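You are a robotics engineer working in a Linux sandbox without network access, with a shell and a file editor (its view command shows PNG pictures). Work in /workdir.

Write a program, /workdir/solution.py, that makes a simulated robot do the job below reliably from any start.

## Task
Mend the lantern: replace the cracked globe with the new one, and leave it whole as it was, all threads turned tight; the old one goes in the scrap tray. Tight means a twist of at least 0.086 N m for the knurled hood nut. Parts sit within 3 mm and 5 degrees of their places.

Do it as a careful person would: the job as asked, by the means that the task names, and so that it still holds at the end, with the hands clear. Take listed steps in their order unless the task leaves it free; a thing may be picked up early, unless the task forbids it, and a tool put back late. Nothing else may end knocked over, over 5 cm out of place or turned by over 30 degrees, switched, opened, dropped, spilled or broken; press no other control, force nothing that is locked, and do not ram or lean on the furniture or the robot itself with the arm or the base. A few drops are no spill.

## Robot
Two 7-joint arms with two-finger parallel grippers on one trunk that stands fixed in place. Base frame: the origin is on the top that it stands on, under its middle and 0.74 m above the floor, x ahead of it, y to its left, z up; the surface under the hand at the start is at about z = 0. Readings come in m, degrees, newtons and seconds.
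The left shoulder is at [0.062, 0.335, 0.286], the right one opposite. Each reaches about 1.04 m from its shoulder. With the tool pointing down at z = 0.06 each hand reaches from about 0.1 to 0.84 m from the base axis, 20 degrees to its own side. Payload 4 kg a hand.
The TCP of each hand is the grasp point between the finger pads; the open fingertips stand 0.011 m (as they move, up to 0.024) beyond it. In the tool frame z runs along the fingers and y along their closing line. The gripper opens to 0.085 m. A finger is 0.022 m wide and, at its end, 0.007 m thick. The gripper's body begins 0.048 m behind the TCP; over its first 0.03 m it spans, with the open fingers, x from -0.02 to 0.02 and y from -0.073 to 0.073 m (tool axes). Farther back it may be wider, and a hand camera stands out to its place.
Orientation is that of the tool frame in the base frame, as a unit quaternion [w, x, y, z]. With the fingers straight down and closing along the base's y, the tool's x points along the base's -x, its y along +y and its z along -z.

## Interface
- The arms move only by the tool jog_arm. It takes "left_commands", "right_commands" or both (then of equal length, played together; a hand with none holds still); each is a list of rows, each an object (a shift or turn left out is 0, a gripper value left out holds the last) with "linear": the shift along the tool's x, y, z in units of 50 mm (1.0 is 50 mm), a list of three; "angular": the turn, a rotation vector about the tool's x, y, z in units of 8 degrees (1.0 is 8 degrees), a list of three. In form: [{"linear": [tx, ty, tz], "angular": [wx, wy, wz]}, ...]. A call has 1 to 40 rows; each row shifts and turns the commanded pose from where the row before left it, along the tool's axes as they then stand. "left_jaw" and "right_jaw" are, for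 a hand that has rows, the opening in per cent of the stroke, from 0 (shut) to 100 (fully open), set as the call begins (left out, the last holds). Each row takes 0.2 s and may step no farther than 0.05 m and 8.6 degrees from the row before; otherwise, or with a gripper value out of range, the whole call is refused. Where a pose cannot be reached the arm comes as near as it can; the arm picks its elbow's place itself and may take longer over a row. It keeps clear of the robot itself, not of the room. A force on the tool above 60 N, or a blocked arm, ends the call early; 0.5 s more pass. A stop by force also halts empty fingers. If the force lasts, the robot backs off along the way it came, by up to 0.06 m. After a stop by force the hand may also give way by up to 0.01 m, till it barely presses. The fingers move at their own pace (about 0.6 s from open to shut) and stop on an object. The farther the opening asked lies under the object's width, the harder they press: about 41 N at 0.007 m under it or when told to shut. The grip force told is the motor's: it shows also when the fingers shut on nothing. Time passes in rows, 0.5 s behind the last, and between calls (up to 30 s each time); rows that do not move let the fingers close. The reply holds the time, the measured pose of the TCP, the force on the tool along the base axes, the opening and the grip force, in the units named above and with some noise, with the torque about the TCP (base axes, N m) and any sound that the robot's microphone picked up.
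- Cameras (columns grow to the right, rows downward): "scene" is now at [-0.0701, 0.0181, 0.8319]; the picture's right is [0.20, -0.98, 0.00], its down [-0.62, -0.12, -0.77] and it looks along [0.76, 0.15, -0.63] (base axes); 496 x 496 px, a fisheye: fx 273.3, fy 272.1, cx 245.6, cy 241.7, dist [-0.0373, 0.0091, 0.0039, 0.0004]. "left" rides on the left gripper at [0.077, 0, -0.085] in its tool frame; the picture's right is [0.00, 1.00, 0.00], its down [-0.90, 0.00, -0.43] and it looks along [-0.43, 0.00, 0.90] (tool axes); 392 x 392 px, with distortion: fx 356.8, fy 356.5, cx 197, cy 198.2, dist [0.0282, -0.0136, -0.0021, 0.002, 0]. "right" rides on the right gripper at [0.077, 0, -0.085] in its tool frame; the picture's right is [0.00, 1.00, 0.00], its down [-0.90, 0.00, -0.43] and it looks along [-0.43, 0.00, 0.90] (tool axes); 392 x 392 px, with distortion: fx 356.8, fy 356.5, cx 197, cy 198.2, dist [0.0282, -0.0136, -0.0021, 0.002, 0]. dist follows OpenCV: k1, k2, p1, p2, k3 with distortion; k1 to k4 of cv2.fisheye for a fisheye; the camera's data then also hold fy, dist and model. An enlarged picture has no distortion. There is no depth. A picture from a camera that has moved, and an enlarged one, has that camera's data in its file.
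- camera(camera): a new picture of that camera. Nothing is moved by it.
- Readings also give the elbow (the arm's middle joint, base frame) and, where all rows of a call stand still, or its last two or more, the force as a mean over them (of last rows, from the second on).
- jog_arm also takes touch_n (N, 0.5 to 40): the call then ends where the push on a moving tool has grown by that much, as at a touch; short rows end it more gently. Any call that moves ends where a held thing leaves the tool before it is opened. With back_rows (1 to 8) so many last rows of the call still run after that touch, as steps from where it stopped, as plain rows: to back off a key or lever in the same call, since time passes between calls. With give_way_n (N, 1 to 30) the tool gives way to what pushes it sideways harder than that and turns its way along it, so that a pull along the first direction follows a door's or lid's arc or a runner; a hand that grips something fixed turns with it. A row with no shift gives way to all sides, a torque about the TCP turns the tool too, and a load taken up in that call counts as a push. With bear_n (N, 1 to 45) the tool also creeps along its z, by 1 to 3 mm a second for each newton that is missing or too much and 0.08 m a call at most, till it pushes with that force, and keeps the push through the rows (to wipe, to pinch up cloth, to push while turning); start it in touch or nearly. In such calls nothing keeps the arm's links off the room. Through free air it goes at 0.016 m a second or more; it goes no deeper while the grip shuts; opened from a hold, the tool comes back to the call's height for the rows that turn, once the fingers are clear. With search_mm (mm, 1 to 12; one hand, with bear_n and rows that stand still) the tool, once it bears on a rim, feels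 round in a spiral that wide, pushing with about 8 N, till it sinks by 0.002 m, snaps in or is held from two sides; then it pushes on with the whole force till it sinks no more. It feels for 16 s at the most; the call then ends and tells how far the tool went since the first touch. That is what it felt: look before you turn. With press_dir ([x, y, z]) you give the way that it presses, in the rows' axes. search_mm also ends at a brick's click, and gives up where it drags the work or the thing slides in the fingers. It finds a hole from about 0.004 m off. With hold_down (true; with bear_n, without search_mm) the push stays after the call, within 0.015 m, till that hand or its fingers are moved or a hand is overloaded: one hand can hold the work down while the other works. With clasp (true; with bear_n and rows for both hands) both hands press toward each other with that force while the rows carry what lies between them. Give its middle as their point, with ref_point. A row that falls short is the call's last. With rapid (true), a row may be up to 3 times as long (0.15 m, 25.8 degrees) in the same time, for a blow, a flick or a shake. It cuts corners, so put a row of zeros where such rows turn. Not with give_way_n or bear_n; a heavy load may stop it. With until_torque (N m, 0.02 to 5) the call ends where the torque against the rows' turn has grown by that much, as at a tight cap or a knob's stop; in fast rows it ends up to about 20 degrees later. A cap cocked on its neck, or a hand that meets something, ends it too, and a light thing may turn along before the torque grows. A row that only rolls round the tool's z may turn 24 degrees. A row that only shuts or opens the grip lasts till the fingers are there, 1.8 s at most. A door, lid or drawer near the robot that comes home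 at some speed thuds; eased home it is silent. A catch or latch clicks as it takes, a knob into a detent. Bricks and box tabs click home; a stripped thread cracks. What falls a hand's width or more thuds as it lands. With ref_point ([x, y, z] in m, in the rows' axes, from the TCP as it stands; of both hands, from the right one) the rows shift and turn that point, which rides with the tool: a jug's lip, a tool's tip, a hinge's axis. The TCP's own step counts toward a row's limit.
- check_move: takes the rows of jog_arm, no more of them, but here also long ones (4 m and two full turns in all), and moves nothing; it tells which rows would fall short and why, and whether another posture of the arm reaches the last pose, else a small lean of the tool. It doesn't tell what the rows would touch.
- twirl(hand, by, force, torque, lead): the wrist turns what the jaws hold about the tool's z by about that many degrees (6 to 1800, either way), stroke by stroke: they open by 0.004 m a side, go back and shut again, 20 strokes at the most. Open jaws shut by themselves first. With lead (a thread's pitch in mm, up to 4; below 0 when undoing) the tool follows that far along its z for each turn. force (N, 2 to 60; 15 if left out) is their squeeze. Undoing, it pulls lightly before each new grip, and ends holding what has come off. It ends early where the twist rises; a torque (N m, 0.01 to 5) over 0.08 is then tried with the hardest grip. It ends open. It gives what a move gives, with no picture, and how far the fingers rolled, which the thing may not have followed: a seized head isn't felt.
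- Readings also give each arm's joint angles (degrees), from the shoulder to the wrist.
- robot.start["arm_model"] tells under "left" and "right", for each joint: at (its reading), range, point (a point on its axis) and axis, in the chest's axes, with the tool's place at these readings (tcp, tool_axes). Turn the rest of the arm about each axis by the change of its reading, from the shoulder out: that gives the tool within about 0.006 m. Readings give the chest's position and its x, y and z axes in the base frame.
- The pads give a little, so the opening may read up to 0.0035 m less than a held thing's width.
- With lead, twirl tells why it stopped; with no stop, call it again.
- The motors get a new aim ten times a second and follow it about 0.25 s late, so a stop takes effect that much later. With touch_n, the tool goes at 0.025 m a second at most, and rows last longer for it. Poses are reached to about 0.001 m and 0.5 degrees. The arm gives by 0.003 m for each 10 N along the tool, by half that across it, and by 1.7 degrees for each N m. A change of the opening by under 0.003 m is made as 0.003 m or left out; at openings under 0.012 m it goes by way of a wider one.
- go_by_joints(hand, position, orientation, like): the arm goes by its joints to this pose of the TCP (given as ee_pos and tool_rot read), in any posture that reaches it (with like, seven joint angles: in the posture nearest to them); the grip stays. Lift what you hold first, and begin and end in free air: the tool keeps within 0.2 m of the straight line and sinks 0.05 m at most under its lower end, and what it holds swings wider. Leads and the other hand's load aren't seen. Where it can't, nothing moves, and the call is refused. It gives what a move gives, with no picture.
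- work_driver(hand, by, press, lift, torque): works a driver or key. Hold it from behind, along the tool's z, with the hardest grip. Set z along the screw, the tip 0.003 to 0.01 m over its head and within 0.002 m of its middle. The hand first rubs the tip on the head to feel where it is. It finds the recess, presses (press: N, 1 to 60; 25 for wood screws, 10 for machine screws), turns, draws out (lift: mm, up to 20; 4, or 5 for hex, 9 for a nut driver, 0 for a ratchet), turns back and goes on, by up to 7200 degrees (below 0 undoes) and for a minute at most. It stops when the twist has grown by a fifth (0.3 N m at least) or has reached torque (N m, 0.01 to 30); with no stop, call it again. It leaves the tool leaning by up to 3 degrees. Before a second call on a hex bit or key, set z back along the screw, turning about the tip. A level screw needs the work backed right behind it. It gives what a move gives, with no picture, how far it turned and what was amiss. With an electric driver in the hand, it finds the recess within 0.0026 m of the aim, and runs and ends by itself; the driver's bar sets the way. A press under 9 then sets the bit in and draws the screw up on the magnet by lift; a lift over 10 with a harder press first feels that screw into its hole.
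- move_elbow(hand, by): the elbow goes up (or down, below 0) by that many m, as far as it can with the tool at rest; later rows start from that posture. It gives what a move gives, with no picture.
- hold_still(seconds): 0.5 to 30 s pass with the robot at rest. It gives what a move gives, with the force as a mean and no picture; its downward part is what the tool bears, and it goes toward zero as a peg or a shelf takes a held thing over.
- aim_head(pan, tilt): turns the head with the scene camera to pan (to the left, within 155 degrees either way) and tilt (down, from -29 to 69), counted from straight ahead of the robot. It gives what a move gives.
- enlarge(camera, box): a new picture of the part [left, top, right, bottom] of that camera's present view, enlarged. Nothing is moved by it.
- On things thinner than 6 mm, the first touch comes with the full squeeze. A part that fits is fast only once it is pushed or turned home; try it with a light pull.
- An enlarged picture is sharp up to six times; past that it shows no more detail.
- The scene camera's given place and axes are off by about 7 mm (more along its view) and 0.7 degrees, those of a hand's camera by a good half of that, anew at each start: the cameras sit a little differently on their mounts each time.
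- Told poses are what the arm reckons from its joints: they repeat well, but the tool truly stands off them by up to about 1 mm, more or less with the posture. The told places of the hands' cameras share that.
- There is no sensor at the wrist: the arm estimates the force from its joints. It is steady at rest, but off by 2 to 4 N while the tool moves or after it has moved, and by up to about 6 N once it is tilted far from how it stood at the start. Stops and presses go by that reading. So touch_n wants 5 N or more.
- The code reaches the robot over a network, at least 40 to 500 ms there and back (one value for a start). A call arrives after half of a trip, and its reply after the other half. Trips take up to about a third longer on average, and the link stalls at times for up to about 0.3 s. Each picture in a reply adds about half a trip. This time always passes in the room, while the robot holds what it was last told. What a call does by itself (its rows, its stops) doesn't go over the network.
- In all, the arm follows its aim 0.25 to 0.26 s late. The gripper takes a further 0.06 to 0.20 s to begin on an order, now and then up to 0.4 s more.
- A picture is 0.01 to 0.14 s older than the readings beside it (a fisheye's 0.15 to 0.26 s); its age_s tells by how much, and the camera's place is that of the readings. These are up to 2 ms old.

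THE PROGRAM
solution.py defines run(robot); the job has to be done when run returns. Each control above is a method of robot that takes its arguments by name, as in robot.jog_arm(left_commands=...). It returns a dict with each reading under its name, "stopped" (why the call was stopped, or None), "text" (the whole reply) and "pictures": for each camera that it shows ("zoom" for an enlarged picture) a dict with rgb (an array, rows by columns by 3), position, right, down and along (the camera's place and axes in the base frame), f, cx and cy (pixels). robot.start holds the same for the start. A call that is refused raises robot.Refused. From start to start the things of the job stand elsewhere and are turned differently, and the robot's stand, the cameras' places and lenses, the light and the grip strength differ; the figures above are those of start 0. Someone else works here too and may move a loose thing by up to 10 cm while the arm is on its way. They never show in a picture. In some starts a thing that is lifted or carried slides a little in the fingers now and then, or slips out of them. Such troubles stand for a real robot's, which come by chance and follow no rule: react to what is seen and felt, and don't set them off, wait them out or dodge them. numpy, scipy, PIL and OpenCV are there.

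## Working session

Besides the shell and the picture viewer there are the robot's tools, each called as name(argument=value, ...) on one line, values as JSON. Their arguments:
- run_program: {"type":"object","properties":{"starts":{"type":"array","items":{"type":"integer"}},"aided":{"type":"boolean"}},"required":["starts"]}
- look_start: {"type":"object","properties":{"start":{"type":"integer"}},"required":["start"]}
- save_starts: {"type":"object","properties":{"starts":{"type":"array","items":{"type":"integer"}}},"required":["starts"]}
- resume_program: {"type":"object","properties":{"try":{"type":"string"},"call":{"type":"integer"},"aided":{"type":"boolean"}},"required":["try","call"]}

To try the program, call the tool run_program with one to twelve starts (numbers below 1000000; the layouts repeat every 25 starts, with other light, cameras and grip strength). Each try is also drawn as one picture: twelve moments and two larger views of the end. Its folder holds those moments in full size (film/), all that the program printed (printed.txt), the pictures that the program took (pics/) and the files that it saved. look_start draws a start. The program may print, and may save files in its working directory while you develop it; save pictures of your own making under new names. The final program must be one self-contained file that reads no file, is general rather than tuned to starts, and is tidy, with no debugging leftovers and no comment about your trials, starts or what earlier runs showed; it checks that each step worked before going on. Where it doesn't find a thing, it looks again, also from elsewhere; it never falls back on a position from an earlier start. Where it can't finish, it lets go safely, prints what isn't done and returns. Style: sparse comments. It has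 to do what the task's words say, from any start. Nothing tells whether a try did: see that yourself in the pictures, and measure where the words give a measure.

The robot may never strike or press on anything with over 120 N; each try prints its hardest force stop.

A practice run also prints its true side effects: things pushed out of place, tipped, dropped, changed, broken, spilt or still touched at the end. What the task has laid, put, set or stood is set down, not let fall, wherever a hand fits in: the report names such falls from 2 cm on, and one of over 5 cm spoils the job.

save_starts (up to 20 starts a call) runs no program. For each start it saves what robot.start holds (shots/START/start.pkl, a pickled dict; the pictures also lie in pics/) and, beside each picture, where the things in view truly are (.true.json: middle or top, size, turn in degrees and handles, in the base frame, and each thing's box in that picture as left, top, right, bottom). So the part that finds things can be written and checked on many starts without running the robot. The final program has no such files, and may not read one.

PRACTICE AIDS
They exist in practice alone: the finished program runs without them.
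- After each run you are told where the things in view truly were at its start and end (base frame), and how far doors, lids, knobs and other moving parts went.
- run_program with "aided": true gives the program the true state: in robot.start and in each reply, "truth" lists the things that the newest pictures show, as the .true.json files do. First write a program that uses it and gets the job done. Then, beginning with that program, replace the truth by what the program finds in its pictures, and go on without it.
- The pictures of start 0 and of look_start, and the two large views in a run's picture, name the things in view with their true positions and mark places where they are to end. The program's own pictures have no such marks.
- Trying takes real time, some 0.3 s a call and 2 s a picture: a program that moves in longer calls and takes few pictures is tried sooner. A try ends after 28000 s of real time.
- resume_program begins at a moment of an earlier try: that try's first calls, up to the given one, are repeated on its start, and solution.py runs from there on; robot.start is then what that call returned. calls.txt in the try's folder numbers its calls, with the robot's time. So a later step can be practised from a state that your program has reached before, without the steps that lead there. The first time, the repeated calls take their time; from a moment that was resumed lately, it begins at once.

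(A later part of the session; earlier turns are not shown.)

```bash
cd /workdir && ls && ls src dev && wc -l src/* && cat dev/build.sh && cat dev/hook.py
```

```text
dev
pics
runs
shots
solution.py
src
start0
dev:
base.py
build.sh
bundle.py
ctx.sh
dataset.py
elbows.py
fake.py
fmt.sh
geo.py
hook.py
lg.sh
lib.py
mont.py
shots013.pkl
show.py
show2.py
slips.py
t_cal.py
t_clutter.py
t_conf.py
t_far.py
t_globe.py
t_hand.py
t_lying.py
t_lying2.py
t_map.py
t_mast.py
t_models.py
t_near.py
t_nut.py
t_old.py
t_prof.py
t_room.py
t_sooty.py
t_sooty2.py
t_sooty3.py
t_table.py
t_unscrew.py
v1.py
v2.py
v3.py
x_hand.py
x_jam.py
x_jam1.py
x_lay.py
x_lay1.py
x_tight.py

src:
10_geometry.py
20_pictures.py
30_survey.py
35_rings.py
36_lying.py
37_parts.py
40_room.py
50_arms.py
60_job.py
   38 src/10_geometry.py
   80 src/20_pictures.py
  140 src/30_survey.py
  111 src/35_rings.py
   36 src/36_lying.py
   32 src/37_parts.py
  174 src/40_room.py
  137 src/50_arms.py
  629 src/60_job.py
 1377 total
#!/bin/bash
cd /workdir; cat src/*.py > solution.py; [ "$1" = clean ] || cat dev/hook.py "$@" >> solution.py; python3 -c "import ast;ast.parse(open('solution.py').read())" && wc -l solution.py


# ================= development logging (not part of the solution)
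import pickle, traceback, time as _time
LOG = open('log.txt', 'w'); SHOTS = []; TRUTH = {}
KEY = {'lantern burner': 'B', 'new globe': 'N', 'globe guard': 'G', 'lantern hood': 'H', 'knurled hood nut': 'K', 'cracked globe': 'O', 'scrap tray': 'T', 'lantern leaflet': 'F'}
def _f(x, n=4):
    if isinstance(x, Part): return x.name
    if isinstance(x, np.ndarray) and x.size < 8: return str(np.round(x, n).tolist())
    if isinstance(x, (float, np.floating)): return str(round(float(x), n))
    if isinstance(x, (list, tuple)):
        if len(x) and isinstance(x[0], Ring): return next((k for k in ('BASE', 'HOOD', 'NUT', 'GUARD', 'GLASS', 'SOOTY', 'ROD') if globals().get(k) is x), 'rings')
        return '(' + ', '.join(_f(y, n) for y in x[:8]) + ')'
    if isinstance(x, (str, int, bool, type(None), np.bool_, np.integer)): return str(x)
    return type(x).__name__
def log(*a): print(*a, file=LOG, flush=True)
def _watch(cls, name, before=False):
    fn = getattr(cls, name)
    def wrapped(self, *a, **k):
        if before: log('>>', name, _f(a))
        out = fn(self, *a, **k)
        if not before: log('  =', name, _f(a), '->', _f(out))
        return out
    setattr(cls, name, wrapped)
for n in ('bring', 'pick', 'put', 'search', 'back_off', 'unscrew', 'fasten', 'check_scrap', 'use'):
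    if hasattr(Job, n): _watch(Job, n, True)
for n in ('see', 'see_held', 'route', 'feel', 'stroke', 'sighting', 'believe', 'taking_', 'inspect', 'tighten', 'search_from_head', 'regrip_nut'):
    if hasattr(Job, n): _watch(Job, n)
_find = find_rings
def find_rings(view, rings, places, *a, **k):
    out = _find(view, rings, places, *a, **k)
    log('   fit', _f(rings), _f(out[0]), 'share %.2f' % out[2])
    if SHOTS and SHOTS[-1]['pic'] is view.pic: SHOTS[-1].setdefault('fits', []).append((_f(rings), out[0], out[2], places.mean(0)))
    return out
_ft = find_tray
def find_tray(*a):
    out = _ft(*a); log('   TRAY %.2f' % out[0], _f(out[1].middle), out[1].angle); return out
_cal = calibrate
def calibrate(*a):
    out = _cal(*a); log('   CAL', _f(out)); return out
_do = Arms.do
def do(self, control, **k):
    if self.now['time'] > 1500: raise RuntimeError('dev time cap')
    reply = _do(self, control, **k); h = self.hand or 'left'; r = self.now
    if control not in ('camera', 'enlarge'):
        rows = k.get(h + '_commands')
        extra = {a: b for a, b in k.items() if not a.endswith('_commands') and a not in ('position', 'orientation', 'like')}
        tail = [l[:150] for l in reply['text'].split('\n') if any(w in l for w in ('sound', 'heard', 'reach', 'short', 'stroke', 'stopped', 'rolled'))]
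        pose = self.pose() if self.hand else np.zeros(5)
        elbow = np.linalg.norm(arm_shape(h, pose)[0][-2] - r[h + '_elbow']) if self.hand else 0
        log('%.1f' % r['time'], control[:5], len(rows or []), _f(list(extra.items()), 2) if extra else '', _f(pose[:3]), _f(pose[3:], 1), 'F', r[h + '_ft_force'], 'Tz', r[h + '_ft_torque'][2],
            'g', r[h + '_finger_gap'], r[h + '_grip_force'], 'j', [round(j) for j in r[h + '_joint angles']], 'el %.2f' % elbow, tail or '')
    else:
        pic = next(iter(reply['pictures'].values()))
        SHOTS.append(dict(pic=pic, cam=k['camera'], time=r['time'], truth=reply.get('truth'), mount=self.mounts.get(self.hand), pose=self.pose() if self.hand else None,
                          load=self.load and self.load.name, sites={p.name: p.site for p in self.parts}))
        log('  pic', len(SHOTS) - 1, k['camera'])
    ch = []
    for t in reply.get('truth') or []:
        if 'centre' in t and 'size' in t and t['name'] in KEY:
            v = (tuple(t['centre']), t.get('yaw'), t.get('tilt'))
            if TRUTH.get(t['name']) != v and control in ('camera', 'enlarge'): TRUTH[t['name']] = v; ch.append(f"{KEY[t['name']]}{list(v[0])} y{v[1]} t{v[2]}")
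    if ch: log('   TRUE', '; '.join(ch))
    return reply
Arms.do = do
_print = print
def print(*a, **k):
    _print(*a, **k)
    if 'file' not in k: _print('!!', *a, file=LOG, flush=True)
_run = run
def run(robot):
    try: _run(robot)
    except Exception:
        log(traceback.format_exc()); print(traceback.format_exc()[-500:])
    finally:
        pickle.dump(SHOTS, open('shots.pkl', 'wb'))
```

```bash
cd /workdir && cat src/10_geometry.py src/20_pictures.py src/30_survey.py
```

```text
"""Mends the lantern: takes it apart, scraps the cracked globe and builds it up again round the new one."""
import itertools

import cv2
import numpy as np
from scipy.optimize import least_squares
from scipy.spatial.transform import Rotation

UP = np.array([0.0, 0.0, 1.0])
SIDE = {"left": 1, "right": -1}


class Trouble(Exception):
    """A step that cannot be finished."""


def unit(degrees):
    a = np.radians(degrees)
    return np.stack([np.cos(a), np.sin(a), np.zeros_like(a)], -1)


def at(xy, z):
    return np.array([xy[0], xy[1], z], float)


def wrap(degrees):
    return (degrees + 180) % 360 - 180


def grid(half, step):
    s = np.arange(-half, half + step / 2, step)
    return np.array([(x, y, 0.0) for x in s for y in s])


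def circle(radius, z, n=8):
    return radius * unit(np.arange(n) * 360 / n) + z * UP


# ---------------------------------------------------------------- pictures

class View:
    """A picture with its camera."""

    def __init__(self, pic, error=np.zeros(6)):
        self.pic = pic
        self.remount(error)
        self.focal = np.array([pic["f"], pic.get("fy", pic["f"])])
        self.centre = np.array([pic["cx"], pic["cy"]])
        self.log = np.log(cv2.GaussianBlur(np.asarray(pic["rgb"], np.float32), (0, 0), 0.7) + 12)
        self.size = self.log.shape[1::-1]

    def remount(self, error):
        """Corrects the told camera by a shift (mm) and a turn (degrees) in its own axes."""
        axes = np.array([self.pic[name] for name in ("right", "down", "along")], float)
        self.eye = self.pic["position"] + 0.001 * error[:3] @ axes
        self.axes = Rotation.from_rotvec(error[3:], degrees=True).as_matrix() @ axes
        return self

    def pixels(self, points):
        c = (points - self.eye) @ self.axes.T
        k = self.pic.get("dist")
        if self.pic.get("model") == "fisheye":
            r = np.hypot(c[..., 0], c[..., 1]) + 1e-9
            t = np.arctan2(r, c[..., 2])
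            uv = c[..., :2] * (t * np.polyval([*k[3::-1], 1], t * t) / r)[..., None]
        else:
            uv = c[..., :2] / np.maximum(c[..., 2:], 1e-4)
            if k is not None:
                u, v = uv[..., 0], uv[..., 1]
                r2 = np.minimum(u * u + v * v, 1.0)
                gain = 1 + r2 * (k[0] + r2 * (k[1] + r2 * k[4])) + 2 * (k[2] * v + k[3] * u).clip(-0.1, 0.1)
                uv = np.stack([u * gain + k[3] * r2, v * gain + k[2] * r2], -1)
        return uv * self.focal + self.centre

    def inside(self, uv, border=1):
        return np.all((uv >= border) & (uv <= np.array(self.size) - 1 - border), -1)

    def read(self, image, uv):
        uv = np.clip(uv, -9, 9999).astype(np.float32)
        flat = uv.reshape(-1, 2)
        rows = np.resize(flat, (len(flat) // 4096 + 1, 4096, 2))
        values = cv2.remap(image, rows, None, cv2.INTER_LINEAR, borderMode=cv2.BORDER_REPLICATE)
        return values.reshape(-1, *image.shape[2:])[:len(flat)].reshape(uv.shape[:-1] + image.shape[2:])

    def sample(self, image, points):
        return self.read(image, self.pixels(points))


def blueness(log):
    return log[..., 2] - (log[..., 0] + log[..., 1]) / 2


def redness(log):
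    return log[..., 0] - log[..., 1]


def brassiness(log):
    """Yellow, or white where it glints."""
    return np.maximum(log[..., 1] - log[..., 2], -darkness(log) / 2)


def darkness(log):
    return -log.mean(-1)


def sootiness(log):
    """Brown, or white where it glints."""
    return np.maximum(-blueness(log), -darkness(log) / 3)


def contrast(log):
    return np.linalg.norm(log, axis=-1)


def ramp(x, low, high):
    return np.clip((x - low) / (high - low), 0, 1).astype(np.float32)


# ---------------------------------------------------------------- the room, from the head camera

TABLE_SIZE = np.array([1.30, 0.85])
TRAY_SIZE, TRAY_FLOOR = np.array([0.15, 0.12]), 0.004
FEET = np.array([[0.062, 0.335, 0], [0.062, -0.335, 0], [0, 0, 0]])


class Frame:
    """A place on the table with a direction."""

    def __init__(self, middle, angle):
        self.middle, self.angle = at(middle, 0), angle
        self.axes = np.array([unit(angle), unit(angle + 90), UP])

    def local(self, points):
        return (points - self.middle) @ self.axes.T

    def world(self, points):
        return np.asarray(points) @ self.axes + self.middle

    def within(self, points, size):
        """How far inside a rectangle of that size the points lie."""
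        return (size / 2 - np.abs(self.local(points)[..., :2])).min(-1)


def best_rectangle(value, allowed, around, reach, size, band, step, angles):
    """The rectangle that has most of value(points) just within its edge and least just outside."""
    s = np.arange(-reach, reach, step)
    plane = np.stack([*np.meshgrid(s, s), np.zeros((len(s), len(s)))], -1)
    boxes = [tuple(int(side / step / 2) * 2 + 1 for side in size + grow) for grow in (-2 * band, 0, 2 * band)]
    areas = np.diff([np.prod(box) for box in boxes])
    best = (-np.inf, None)
    for angle in angles:
        points = Frame(around, angle).world(plane)
        image = value(points)
        sums = [cv2.boxFilter(image, -1, box, normalize=False, borderType=cv2.BORDER_REPLICATE) for box in boxes]
        score = (sums[1] - sums[0]) / areas[0] - (sums[2] - sums[1]) / areas[1] - ~allowed(points, angle)
        i = np.unravel_index(score.argmax(), score.shape)
        if score[i] > best[0]:
            best = (score[i], Frame(points[i], angle))
    return best


def best_pattern(view, pattern, places, angles):
    """Where a pattern of (image, weight, points) fits best."""
    best = (-np.inf, None)
    for angle in angles if len(places) else ():
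        turn = Frame((0, 0), angle)
        anchors = places - turn.world(pattern[0][2].mean(0)) * [1, 1, 0]
        score = sum(weight * view.sample(image, anchors[:, None] + turn.world(points)).mean(1)
                    for image, weight, points in pattern)
        if score.max() > best[0]:
            best = (score.max(), Frame(anchors[score.argmax()], angle))
    return best


def table_tint(view):
    """The picture's colours as measured against the table top in front of the robot."""
    return view.log - np.median(view.sample(view.log, grid(0.16, 0.01) + [0.2, 0, 0]), 0).astype(np.float32)


def off_table(tint):
    return ramp(np.hypot(blueness(tint), 0.5 * redness(tint)), 0.02, 0.08)


def find_table(view):
    tint = table_tint(view)
    top = 1 - ramp(np.abs(blueness(tint)) + 0.15 * darkness(tint), -0.05, 0.2)

    def value(points):
        return view.sample(top, points)

    def carries_robot(middles, angle):
        turn = Frame((0, 0), angle)
        return np.all([turn.within(foot - middles, TABLE_SIZE) > 0.01 for foot in FEET], 0)

    _, rough = best_rectangle(value, carries_robot, (0.3, 0), 1.1, TABLE_SIZE, 0.09, 0.015, range(0, 180, 3))
    return best_rectangle(value, carries_robot, rough.middle, 0.75, TABLE_SIZE, 0.03, 0.005,
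                          rough.angle + np.arange(-4, 5))


def table_places(table, step, border=0.0):
    u, v = (np.arange(border - side / 2, side / 2 - border, step) for side in TABLE_SIZE)
    return table.world(np.stack([*np.meshgrid(u, v), np.zeros((len(v), len(u)))], -1).reshape(-1, 3))


def on_page(points):
    """From across and up the leaflet's sloping page to the leaflet's frame."""
    u, v = np.asarray(points, float)[:, :2].T
    return np.stack([u, 0.5 * v - 0.0965, 0.866 * v], -1)


def colour_maps(view):
    tint = table_tint(view)
    red = ramp(redness(tint), 0.25, 0.5)
    return red, ramp(darkness(tint), 0.45, 0.9) * (1 - red), ramp(blueness(tint), 0.02, 0.08) * ramp(darkness(tint), 0.5, 0.2)


def find_leaflet(view, table):
    red, dark, paper = colour_maps(view)
    disc = [0.125, 0.066, 0]
    margin = list(itertools.product((-0.203, -0.095, 0.04, 0.203), (0.008, 0.06, 0.1, 0.2, 0.295)))
    beyond = [(u, -0.01) for u in np.linspace(-0.2, 0.2, 9)] + list(itertools.product((-0.222, 0.222), (0.01, 0.04)))
    pattern = [(red, 1, on_page(circle(0.026, 0) + disc)), (dark, 1, on_page(circle(0.048, 0) + disc)),
               (red, 1, on_page([(-0.028, 0.108), (0.154, 0.234), (-0.16, 0.022)])),
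               (dark, 1, on_page([(-0.03, 0.024), (-0.155, 0.163)])),
               (paper, 2, on_page(margin)), (paper, -2, on_page(beyond))]
    places = table_places(table, 0.005)
    places = places[view.sample(red, places + 0.057 * UP) > 0.3]
    score, leaflet = best_pattern(view, pattern, places, range(0, 360, 2))
    return score / 6, leaflet


def find_lantern(view, table):
    red, dark, _ = colour_maps(view)
    tint = table_tint(view)
    green = ramp(-redness(tint), 0.04, 0.1) * ramp(darkness(tint), 0.2, 0.4)
    front = unit(np.linspace(-50, 50, 5))
    pattern = [(red, 2, circle(0.034, 0.147, 12)), (red, -1, circle(0.056, 0.143, 12)),
               (dark, 1, 0.053 * front + 0.007 * UP), (green, 1, 0.046 * front + 0.035 * UP)]
    places = table_places(table, 0.004)
    places = places[view.sample(red, places + 0.147 * UP) > 0.1]
    score, lantern = best_pattern(view, pattern, places, range(90, 271, 15))
    return score / 4, lantern


def find_tray(view, table):
    tint = table_tint(view)
    steel = ramp(blueness(tint), 0.03, 0.1) * ramp(darkness(tint), -0.2, 0.2)

    def value(points):
        return view.sample(steel, points + 0.02 * UP)

    def free(middles, angle):
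        apart = np.linalg.norm(middles[..., None, :] - FEET, axis=-1).min(-1) > 0.11
        return apart & (table.within(middles, TABLE_SIZE) > 0.04)

    return best_rectangle(value, free, table.middle, 0.8, TRAY_SIZE, 0.025, 0.005, range(0, 180, 6))
```

```bash
cd /workdir && cat src/35_rings.py src/36_lying.py src/37_parts.py src/40_room.py
```

```text
# ---------------------------------------------------------------- round things, by their edges

NEAR, FAR, ALL = (-75, 75), (95, 265), (0, 352)


class Ring:
    """A level circular edge; across it, going inward, the channel changes by at least step."""

    def __init__(self, radius, height, channel, step, arc=ALL, count=40):
        self.radius, self.height, self.channel, self.step = radius, height, channel, step
        self.angles = np.linspace(*arc, count)

    def spokes(self, view, places):
        toward = view.eye - places
        return unit(np.degrees(np.arctan2(toward[..., 1:2], toward[..., 0:1])) + self.angles)

    def strength(self, inner, outer):
        return self.channel((inner - outer) / self.step)


def ring_scores(view, rings, places, width):
    """How well the rings show if their thing stands at each of the places."""
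    scores = []
    for chunk in np.array_split(places, len(places) // 4000 + 1):
        found = []
        for ring in rings:
            spokes = ring.spokes(view, chunk)
            middles = (chunk + ring.height * UP)[:, None]
            inner, outer = (view.pixels(middles + (ring.radius + d) * spokes) for d in (-width, width))
            strength = ring.strength(view.read(view.log, inner), view.read(view.log, outer))
            found.append(np.tanh(strength / 2) * view.inside(outer))
        scores.append(np.hstack(found).mean(1))
    return np.concatenate(scores)


def trace(view, rings, place, tilt, reach):
    """The edges nearest the rings: their points on the thing, the pixels found, the normals and weights."""
    rows = []
    for ring in rings:
        spokes = ring.spokes(view, place)
        own = ring.radius * spokes + ring.height * UP
        uv, along, out = (view.pixels(place + tilt.apply(own + d)) for d in (0, 1e-4 * np.cross(UP, spokes), 1e-4 * spokes))
        normal = (along - uv)[:, ::-1] * [1, -1]
        normal *= (np.sign((normal * (out - uv)).sum(1)) / np.linalg.norm(normal, axis=1))[:, None]
        scale = np.linalg.norm(along - uv, axis=1).mean() / 1e-4
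        span = max(2.0, reach * scale)
        offsets = np.arange(-span, span + 0.01, 0.25)
        line = uv[:, None] + offsets[:, None] * normal[:, None]
        blur = np.clip(0.0005 * scale, 1.0, 2.0) * normal[:, None]
        strength = ring.strength(view.read(view.log, line - blur), view.read(view.log, line + blur))
        peak = (strength * (1 - 0.3 * (offsets / span) ** 2)).argmax(1)
        best = strength[np.arange(len(uv)), peak]
        weight = ramp(best, 0.25, 1) * (peak > 0) * (peak < len(offsets) - 1) * view.inside(uv, 3)
        rows.append((own, line[np.arange(len(uv)), peak], normal / scale, weight))
    return [np.concatenate(column) for column in zip(*rows)]


def edge_gaps(view, edges, place, tilt):
    own, found, normal, _ = edges
    return ((view.pixels(place + tilt.apply(own)) - found) * normal).sum(1)


def fit_rings(view, rings, place, free="xy"):
    """Refines a thing's place; gives it with the thing's axis and the share of its edges that are seen."""
    count = {"xy": 2, "xyz": 3, "pose": 5}[free]
    guess = np.zeros(count)

    def pose(x):
        x = np.r_[x, np.zeros(5 - count)]
        return place + 0.001 * x[:3], Rotation.from_rotvec([x[3], x[4], 0], degrees=True)

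    for reach in (0.002, 0.0012, 0.0008):
        edges = trace(view, rings, *pose(guess), reach)
        guess = least_squares(lambda x: np.r_[edges[3] * edge_gaps(view, edges, *pose(x)) * 1000, 0.02 * x],
                              guess, loss="cauchy", f_scale=0.25, max_nfev=20).x
    found, tilt = pose(guess)
    close = max(0.0005, 0.7 * np.linalg.norm(found - view.eye) / view.focal[0])
    return found, tilt.apply(UP), np.mean(edges[3] * (np.abs(edge_gaps(view, edges, found, tilt)) < close))


def peaks(scores, places, count, apart=0.02):
    for _ in range(count):
        place = places[scores.argmax()]
        yield scores.max(), place
        scores = np.where(np.linalg.norm(places - place, axis=1) < apart, -1, scores)


def find_rings(view, rings, places, width=0.0012, free="xy", tries=3):
    """The best of the fits that begin at the likeliest places."""
    starts = peaks(ring_scores(view, rings, places, width), places, tries, 0.006)
    return max((fit_rings(view, rings, place, free) for _, place in starts), key=lambda fit: fit[2])


def calibrate(views, rings, place):
    """The thing's place and the camera's error on its mount, from views all round the thing."""
    level = Rotation.identity()
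    places = [find_rings(view, rings, place + grid(0.012, 0.002), 0.002, tries=1)[0] for view in views]
    guess = np.r_[np.mean(places, 0)[:2] * 1000, np.zeros(6)]
    for reach in (0.0025, 0.0012, 0.0008):
        edges = [trace(view, rings, p, level, reach) for view, p in zip(views, places)]

        def misfit(x):
            gaps = [e[3] * edge_gaps(view.remount(x[2:]), e, at(x / 1000, 0), level) for view, e in zip(views, edges)]
            return np.r_[np.concatenate(gaps) * 1000, x[2:] * np.repeat([0.1, 1.0], 3)]

        guess = least_squares(misfit, guess, loss="soft_l1", f_scale=0.2).x
        spread = np.percentile(np.abs(misfit(guess)), 80) / 1000
        places = [at(guess / 1000, 0)] * len(views)
    return places[0], guess[2:], spread


class Tube:
    """A tube on its side, by the outlines of its solid bands (from and to, measured from its foot)."""

    def __init__(self, radius, bands, channel, step):
        self.radius, self.channel, self.step = radius, channel, step
        self.bands = np.array(bands) - np.max(bands) / 2

    def scores(self, view, places, turn, width):
        """How well it shows if it lies at each of the places with its top toward turn."""
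        axis, middles = unit(turn), (places + self.radius * UP)[:, None]
        sight = view.eye - middles
        side = np.cross(axis, sight)
        side /= np.linalg.norm(side, axis=-1, keepdims=True)
        angles, edges = np.radians(np.linspace(-70, 70, 9))[:, None], []
        for low, high in self.bands:
            for end, out in ((low, -1), (high, 1)):
                facing = np.sign(out * (sight @ axis - end))[..., None]
                arc = np.sin(angles) * side - facing * np.cos(angles) * np.cross(side, axis)
                edges.append((end * axis + self.radius * arc, out * axis))
            along = np.arange(low + 0.003, high - 0.002, 0.005)[:, None] * axis
            edges += [(along + self.radius * out, out) for out in (side, -side)]
        inner, outer = (view.pixels(np.hstack([middles + points + d * out for points, out in edges])) for d in (-width, width))
        strength = self.channel((view.read(view.log, inner) - view.read(view.log, outer)) / self.step)
        return (np.tanh(strength / 2) * view.inside(outer)).mean(1)

    def fit(self, view, place):
        """How well it shows near that place, where, and with its top which way."""
        turns = np.arange(0, 360, 8)
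        for half, step, width in ((0.024, 0.004, 0.003), (0.008, 0.001, 0.0012)):
            places = place + grid(half, step)
            scores = np.array([self.scores(view, places, turn, width) for turn in turns])
            place, turn = places[scores.max(0).argmax()], turns[scores.max(1).argmax()]
            turns = turn + np.r_[-8:9:2, 172:189:2]
        return 1.2 * scores.max(), place, turn


def raised(rings, by):
    return [Ring(r.radius, r.height + by, r.channel, r.step, r.angles[[0, -1]], len(r.angles)) for r in rings]


BASE = [Ring(0.0562, 0.005, darkness, 0.4, (-80, 80))]
BRIM = [Ring(0.042, 0.003, redness, 0.25, (-80, 80), 20), Ring(0.042, 0.0042, redness, 0.25, FAR, 20)]
HOOD = BRIM + [Ring(0.0038, 0.0264, darkness, 0.25, count=14)]
NUT = [Ring(0.0125, 0.0135, brassiness, 0.12, FAR, 20), Ring(0.0032, 0.0136, darkness, 0.2, count=16),
       Ring(0.012, 0.0, brassiness, 0.12, (-60, 60), 10)]
GUARD = [Ring(0.0305, 0.0682, contrast, 0.12), Ring(0.0192, 0.0682, contrast, 0.12, count=30)]
GLASS = [Ring(0.0247, 0.0637, blueness, 0.025), Ring(0.0216, 0.0635, blueness, -0.015)]
SOOTY = [Ring(0.0243, 0.0641, sootiness, 0.1), Ring(0.0219, 0.0641, sootiness, -0.08)]
FALLEN_GUARD = Tube(0.0305, [(0, 0.008), (0.055, 0.068)], contrast, 0.15)
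FALLEN_GLASS = Tube(0.0247, [(0, 0.064)], blueness, 0.035)
FALLEN_SOOTY = Tube(0.0245, [(0, 0.064)], darkness, 0.15)
ROD_TOP, NUT_STARTS, PITCH = 0.177, 0.1745, 1.0


class Part:
    """A round part: its size, its height in the lantern, and how high and how wide the fingers take it."""

    def __init__(self, name, rings, radius, height, seat, grasp, width, shut, leans=(0,), tube=None):
        self.name, self.rings, self.radius, self.height, self.seat = name, rings, radius, height, seat
        self.upright_grasp, self.width, self.shut, self.leans, self.tube = grasp, width, shut, leans, tube
        self.opening = min(0.085, width + 0.035)
        self.site, self.place, self.turned, self.astray, self.dropped = "lantern", None, 0.0, False, False
        self.lying = None  # the way its top points, if it has fallen over

    def grasp(self, lean):
        return self.upright_grasp if abs(lean) < 12 else self.height - 0.018


# ---------------------------------------------------------------- reach and clearance
# A pose is (x, y, z, turn, lean): the hand camera stands toward turn, and the fingers lean that way.

SHOULDER = {hand: np.array([0.062, 0.335 * side, 0.286]) for hand, side in SIDE.items()}
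UPPER_ARM, FOREARM, HAND = 0.4208, 0.3143, 0.3095
FINGER_BALLS = [(0, y, z, 0.012) for y in (-0.048, 0.048) for z in (0.004, -0.02)]
KNUCKLE_BALLS = [(0, y, -0.046, 0.02) for y in (-0.056, 0.056)] + [(0, y, -0.076, 0.026) for y in (-0.048, 0, 0.048)]
CAMERA_BALLS = [(0.081, 0, -0.1, 0.028), (-0.036, 0, -0.098, 0.029)] + [(0.052, y, -0.15, 0.03) for y in (-0.024, 0.024)]
HAND_BALLS = np.array(FINGER_BALLS + KNUCKLE_BALLS + CAMERA_BALLS + [(0, 0, z, 0.045) for z in (-0.125, -0.18, -0.245, -0.31)])
ROBOT_POSTS = [(0.062, y, 0.052, 0.33) for y in (-0.335, 0.335)] + [(0, 0, 0.052, 0.12), (0.05, 0, 0.04, 0.12), (-0.035, 0, 0.04, 1)]
BLOCKED = 100.0
MAX_ROLL = 125


def tool_axes(poses):
    out, lean = unit(poses[..., 3]), np.radians(poses[..., 4:5])
    x, z = out * np.cos(lean) + UP * np.sin(lean), out * np.sin(lean) - UP * np.cos(lean)
    return np.stack([x, np.cross(z, x), z], -1)


def shifted(poses, shift):
    poses = np.array(poses, float)
    poses[..., :3] += shift
    return poses


def drawn_back(poses, by):
    return shifted(poses, -by * tool_axes(poses)[..., 2])


def bearing(hand, points):
    d = points[..., :2] - SHOULDER[hand][:2]
    return np.degrees(np.arctan2(d[..., 1], d[..., 0]))


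def make_poses(points, turn, lean):
    return np.stack(np.broadcast_arrays(points[..., 0], points[..., 1], points[..., 2], turn, lean), -1).astype(float)


def to_polar(hand, pose):
    way = bearing(hand, pose)
    return np.array([np.linalg.norm(pose[:2] - SHOULDER[hand][:2]), way, pose[2], wrap(pose[3] - way), pose[4]])


def from_polar(hand, polar):
    radius, way, z, roll, lean = np.moveaxis(polar, -1, 0)
    return make_poses(SHOULDER[hand] * [1, 1, 0] + radius[..., None] * unit(way) + z[..., None] * UP, way + roll, lean)


def arm_shape(hand, poses):
    """Balls (middle, radius) that cover the arm with its elbow up, and how much reach is to spare."""
    axes, tcp = tool_axes(poses), poses[..., :3]
    wrist = tcp - HAND * axes[..., 2]
    span = wrist - SHOULDER[hand]
    length = np.linalg.norm(span, axis=-1, keepdims=True)
    along = span / length
    up = UP - along * along[..., 2:]
    up /= np.linalg.norm(up, axis=-1, keepdims=True) + 1e-9
    foot = (UPPER_ARM ** 2 - FOREARM ** 2 + length ** 2) / (2 * length)
    elbow = SHOULDER[hand] + foot * along + np.sqrt(np.maximum(UPPER_ARM ** 2 - foot ** 2, 0)) * up
    bend = np.arccos(((wrist - elbow) / FOREARM * axes[..., 2]).sum(-1).clip(-1, 1))
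    aside = np.abs((np.cross(along, up) * axes[..., 2]).sum(-1))
    way = bearing(hand, poses)
    spare = np.min([0.729 - length[..., 0], length[..., 0] - 0.252, (span * unit(way)).sum(-1) - 0.1,
                    0.17 * (1.955 - bend), 0.8 * np.sin(bend) + 0.045 - aside,
                    0.003 * (MAX_ROLL + 15 - np.abs(wrap(poses[..., 3] - way)))], 0)
    links = [wrist + t * (elbow - wrist) for t in (0.25, 0.5, 0.75, 1)] + [(elbow + SHOULDER[hand]) / 2]
    middles = np.concatenate([tcp[..., None, :] + HAND_BALLS[:, :3] @ np.swapaxes(axes, -1, -2), np.stack(links, -2)], -2)
    return middles, np.r_[HAND_BALLS[:, 3], [0.05] * len(links)], spare


class Room:
    """What stands on and round the table."""

    def __init__(self, table, leaflet, tray, burner, parts):
        self.table, self.leaflet, self.tray, self.burner, self.parts = table, leaflet, tray, burner, parts
        self.to_wall = table.axes[1] * np.sign(table.axes[1] @ leaflet.axes[1])
        self.clutter = []

    def place_of(self, part):
        return at(self.burner.place, part.seat) if part.site == "lantern" and not part.astray else part.place

    def posts(self, skip):
        """Upright cylinders (x, y, radius, top) round everything but the things to skip."""
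        posts = ROBOT_POSTS + self.clutter
        for part in [self.burner, *self.parts]:
            if part.site not in ("hand", "lost") and part not in skip and part.site not in skip:
                x, y, z = self.place_of(part)
                radius = part.radius if part.lying is None else np.hypot(part.radius, part.height / 2)
                posts = posts + [(x, y, radius, z + part.height)] + [(x, y, 0.01, ROD_TOP)] * (part is self.burner)
        return np.array(posts)

    def distance(self, points, skip=()):
        u, v, z = np.moveaxis(self.leaflet.local(points), -1, 0)
        section = np.max([0.5 * z - 0.866 * (v + 0.0965), 0.987 * (v - 0.0965) + 0.16 * z, z - 0.265], 0)
        nearest = np.minimum(np.hypot(np.maximum(np.abs(u) - 0.21, 0), np.maximum(section, 0)) - 0.01,
                             TABLE_SIZE[1] / 2 - (points - self.table.middle) @ self.to_wall)
        if "tray" not in skip:
            outside = np.maximum(-self.tray.within(points, TRAY_SIZE), 0)
            nearest = np.minimum(nearest, np.hypot(outside, np.maximum(z - 0.025, 0)))
        for x, y, radius, top in self.posts(skip):
            outside = np.maximum(np.hypot(points[..., 0] - x, points[..., 1] - y) - radius, 0)
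            nearest = np.minimum(nearest, np.hypot(outside, np.maximum(z - top, 0)))
        return nearest

    def to_ends(self, points):
        """The distance from the table's ends, where other things are kept."""
        u, _, z = np.moveaxis(self.table.local(points), -1, 0)
        return np.hypot(np.maximum(TABLE_SIZE[0] / 2 - 0.17 - np.abs(u), 0), np.maximum(z - 0.1, 0))

    def strain(self, hand, poses, load=None, skip=()):
        """What each pose costs: nothing with room and reach to spare, BLOCKED where either runs out."""
        middles, radii, spare = arm_shape(hand, poses)
        to_other_arm = np.linalg.norm(middles[..., :2] - SHOULDER[hand][:2] * [1, -1], axis=-1) - 0.055
        clear = (np.minimum(self.distance(middles, skip), to_other_arm) - radii).min(-1)
        clear = np.minimum(clear, (middles[..., 2] - radii)[..., len(FINGER_BALLS):].min(-1) + 0.005)
        clear = np.minimum(clear, np.maximum((self.to_ends(middles) - radii).min(-1), 0.005))
        if load is not None:
            outline = np.r_[circle(load.radius, 0), circle(load.radius, load.height), [0 * UP]]
            outline = (poses[..., :3] - load.grasp(poses[..., 4].flat[0]) * UP)[..., None, :] + outline
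            clear = np.minimum(clear, self.distance(outline, skip).min(-1))
        return ramp(clear, 0.06, 0) ** 2 + 0.5 * ramp(spare, 0.04, 0) ** 2 + BLOCKED * ((clear < 0.002) | (spare < 0))

    def path(self, hand, start, goal, load):
        """The easiest way between two poses: up, across, perhaps by a third pose, and down."""
        a, b = to_polar(hand, start), to_polar(hand, goal)
        lifts = [np.array([0, 0, h, 0, 0]) for h in (0, 0.03, 0.07, 0.12, 0.18, 0.26)]
        tilts = abs(a[4] - b[4]) > 25  # rolling and tilting at once would flip the wrist
        _, way, _, roll, lean = (a + b) / 2 * [1, 1, 1, not tilts, not tilts]
        between = [np.array([r, way, z, roll, lean]) for r in (0.3, 0.42, 0.54, 0.66) for z in (0.16, 0.26, 0.34, 0.42)]
        ups, downs = [a + h for h in lifts], [b + h for h in lifts]

        def length(p, q):
            return np.linalg.norm((q - p) * [1, np.radians(p[0] + q[0]) / 2, 1, 0.002, 0.004])

        def costs(firsts, seconds):
            legs = np.array([[np.linspace(p, q, 24)[1:] for q in seconds] for p in firsts])
            poses = from_polar(hand, legs)
            lengths = np.array([[length(p, q) for q in seconds] for p in firsts])
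            strain = self.strain(hand, poses, load) + ramp(poses[..., 2], 0.2, 0.1) ** 2
            return lengths * (1 + 6 * strain.mean(-1))

        rise, sink = costs([a], ups)[0], costs(downs, [b])[:, 0]
        straight = rise[:, None] + costs(ups, downs) + sink
        detour = rise[:, None, None] + costs(ups, between)[:, :, None] + costs(between, downs) + sink + 0.03
        if straight.min() <= detour.min() and not (tilts and detour.min() < 5):
            i, k = np.unravel_index(straight.argmin(), straight.shape)
            corners = [a, ups[i], downs[k], b]
        else:
            i, j, k = np.unravel_index(detour.argmin(), detour.shape)
            corners = [a, ups[i], between[j], downs[k], b]
        legs = [np.linspace(p, q, int(max(length(p, q) / 0.032, np.abs((q - p)[[1, 3, 4]]).sum() / 7.5)) + 2)[1:]
                for p, q in zip(corners, corners[1:]) if length(p, q) > 0]
        poses = from_polar(hand, np.concatenate(legs or [[b]]))
        blocked = self.strain(hand, poses, load) >= BLOCKED
        if blocked[np.linalg.norm(poses[:, :3] - start[:3], axis=1) > 0.05].any():
            raise Trouble("no clear way")
        return poses

    def hidden(self, points, eye):
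        """Whether a known thing or an arm stands between the points and the eye."""
        rays = points[:, None] + np.linspace(0, 0.5, 25)[:, None] * (eye - points)[:, None]
        arms = np.linalg.norm(rays[..., None, :2] - FEET[:2, :2], axis=-1).min(-1) < 0.085
        return ((self.distance(rays) < 0.022) | arms).any(1)

    def note_clutter(self, view):
        """Whatever else stands on the table is kept clear of too."""
        other = off_table(table_tint(view))
        places = table_places(self.table, 0.02, 0.02)
        places = places[places[:, 0] > 0]
        places = places[np.min([view.sample(other, places + z * UP) for z in (0.01, 0.04, 0.07)], 0) > 0.7]
        self.clutter = [(x, y, 0.015, 0.1) for x, y, _ in places[~self.hidden(places + 0.04 * UP, view.eye)]]
```

```bash
cd /workdir && cat src/50_arms.py
```

```text
# ---------------------------------------------------------------- the arms and their cameras

PARKED, READY = (10, -10, 30, 100), (25, 10, 70, 100)


def tool_frame(readings, hand):
    return np.array(readings[hand + "_ee_pos"]), Rotation.from_quat(np.roll(readings[hand + "_tool_rot"], -1)).as_matrix()


def box_round(view, points):
    uv = view.pixels(points)
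    side = min(np.ptp(uv, axis=0).max(), view.size[0])
    corner = np.clip((uv.min(0) + uv.max(0) - side) / 2, 0, view.size[0] - side)
    return [int(x) for x in (*corner, *(corner + side))]


class Arms:
    """One arm works at a time; the other stands upright, out of its way and out of the pictures."""

    def __init__(self, robot):
        self.robot, self.now = robot, robot.start
        self.hand = self.load = None
        self.first_views = {hand: View(robot.start["pictures"][hand]) for hand in SIDE}
        self.mounts = {}

    def do(self, control, **arguments):
        try:
            reply = getattr(self.robot, control)(**arguments)
        except self.robot.Refused as refusal:
            raise Trouble(f"{control} was refused: {refusal}")
        if "left_ee_pos" in reply:
            self.now = reply
        return reply

    def reading(self, name):
        return self.now[f"{self.hand}_{name}"]

    def pose(self):
        tcp, axes = tool_frame(self.now, self.hand)
        return np.r_[tcp, np.degrees([np.arctan2(axes[0, 1], -axes[1, 1]), np.arctan2(axes[2, 0], -axes[2, 2])])]

    def posture(self, hand, joints):
        inward, shoulder, elbow, wrist = joints
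        slopes = np.radians(np.cumsum(joints[1:]))
        way, links = -SIDE[hand] * inward, np.array([UPPER_ARM, FOREARM, HAND])
        tcp = SHOULDER[hand] + links @ np.sin(slopes) * unit(way) + links @ np.cos(slopes) * UP
        turn = Rotation.from_matrix(tool_axes(np.r_[tcp, way, 180 - sum(joints[1:])])).as_quat()
        reply = self.do("go_by_joints", hand=hand, position=tcp.tolist(), orientation=np.roll(turn, 1).tolist(),
                        like=[inward, shoulder, 0, elbow, 0, wrist, 0])
        if reply["stopped"]:
            raise Trouble(reply["stopped"])

    def jog(self, rows, opening=None, **options):
        if opening is not None:
            options[self.hand + "_jaw"] = min(100.0, opening / 0.085 * 100)
        for i in range(0, len(rows), 40):
            stopped = self.do("jog_arm", **{self.hand + "_commands": rows[i:i + 40]}, **options)["stopped"]
            if stopped:
                return stopped

    def follow(self, poses, **options):
        """Moves through the poses; tells why it stopped, if it did."""
        tcp, axes = tool_frame(self.now, self.hand)
        rows = []
        for pose, turned in zip(poses, tool_axes(poses)):
            rows.append({"linear": ((pose[:3] - tcp) @ axes / 0.05).tolist(),
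                         "angular": (Rotation.from_matrix(axes.T @ turned).as_rotvec(degrees=True) / 8).tolist()})
            tcp, axes = pose[:3], turned
        stopped = self.jog(rows, **options)
        if not stopped and "touch_n" not in options and np.linalg.norm(self.pose()[:3] - tcp) > 0.015:
            return "the arm fell short"
        return stopped

    def steps(self, start, goal, step):
        goal = np.r_[goal[:3], start[3] + wrap(goal[3] - start[3]), goal[4]]
        count = max(np.linalg.norm((goal - start)[:3]) / step, np.abs(goal - start)[3:].sum() / 7.5)
        return np.linspace(start, goal, int(count) + 2)[1:]

    def move(self, goal, step=0.02, **options):
        stopped = self.follow(self.steps(self.pose(), goal, step), **options)
        if stopped:
            raise Trouble(stopped)

    def settle(self, goal, within=0.0006):
        for _ in range(3):
            if np.linalg.norm((self.pose() - goal)[:3]) > within or abs(wrap(self.pose()[3] - goal[3])) > 2:
                self.move(goal)

    def roll_to(self, turn):
        way = bearing(self.hand, self.pose())
        by = wrap(self.pose()[3] - way) - wrap(turn - way)
        count = int(abs(by) / 8) + 1
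        stopped = self.jog([{"angular": [0.0, 0.0, by / count / 8]}] * count)
        if stopped:
            raise Trouble(stopped)

    def feel(self, goal, step, beyond=0.0):
        """Straight on to the goal, ready to stop at a touch; tells how far before the goal something is in the way."""
        way = (goal - self.pose())[:3]
        way /= np.linalg.norm(way)
        slow, end, touched = shifted(goal, -0.005 * way), shifted(goal, beyond * way), np.inf
        for _ in range(6):
            pose = self.pose()
            if (slow - pose)[:3] @ way > 0 and beyond:
                poses = np.r_[self.steps(pose, slow, step), self.steps(slow, end, 0.00125)]
            else:
                poses = self.steps(pose, end, 0.00125 if beyond else step)
            stopped = self.follow(poses, touch_n=6)
            self.check_load()
            short = (goal - self.pose())[:3] @ way
            if not stopped or short < 0.0015 or abs(short - touched) < 0.0012:
                break
            touched = short
            self.move(shifted(self.pose(), -0.003 * way))
        return short

    def grip(self, opening):
        self.jog([{}] * 3, opening)

    def holds(self, part):
        return self.reading("grip_force") > 5 and -0.004 < self.reading("finger_gap") - part.width < 0.005

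    def check_load(self):
        if self.load and not self.holds(self.load):
            raise Trouble(f"the {self.load.name} has slipped out")

    def look(self, points=None):
        """A picture from the working hand, enlarged round the points."""
        if points is None:
            pic = self.do("camera", camera=self.hand)["pictures"][self.hand]
        else:
            (tcp, axes), (first_tcp, first_axes) = (tool_frame(r, self.hand) for r in (self.now, self.robot.start))
            box = box_round(self.first_views[self.hand], (points - tcp) @ axes @ first_axes.T + first_tcp)
            pic = self.do("enlarge", camera=self.hand, box=box)["pictures"]["zoom"]
        return View(pic, self.mounts.get(self.hand, np.zeros(6)))
```

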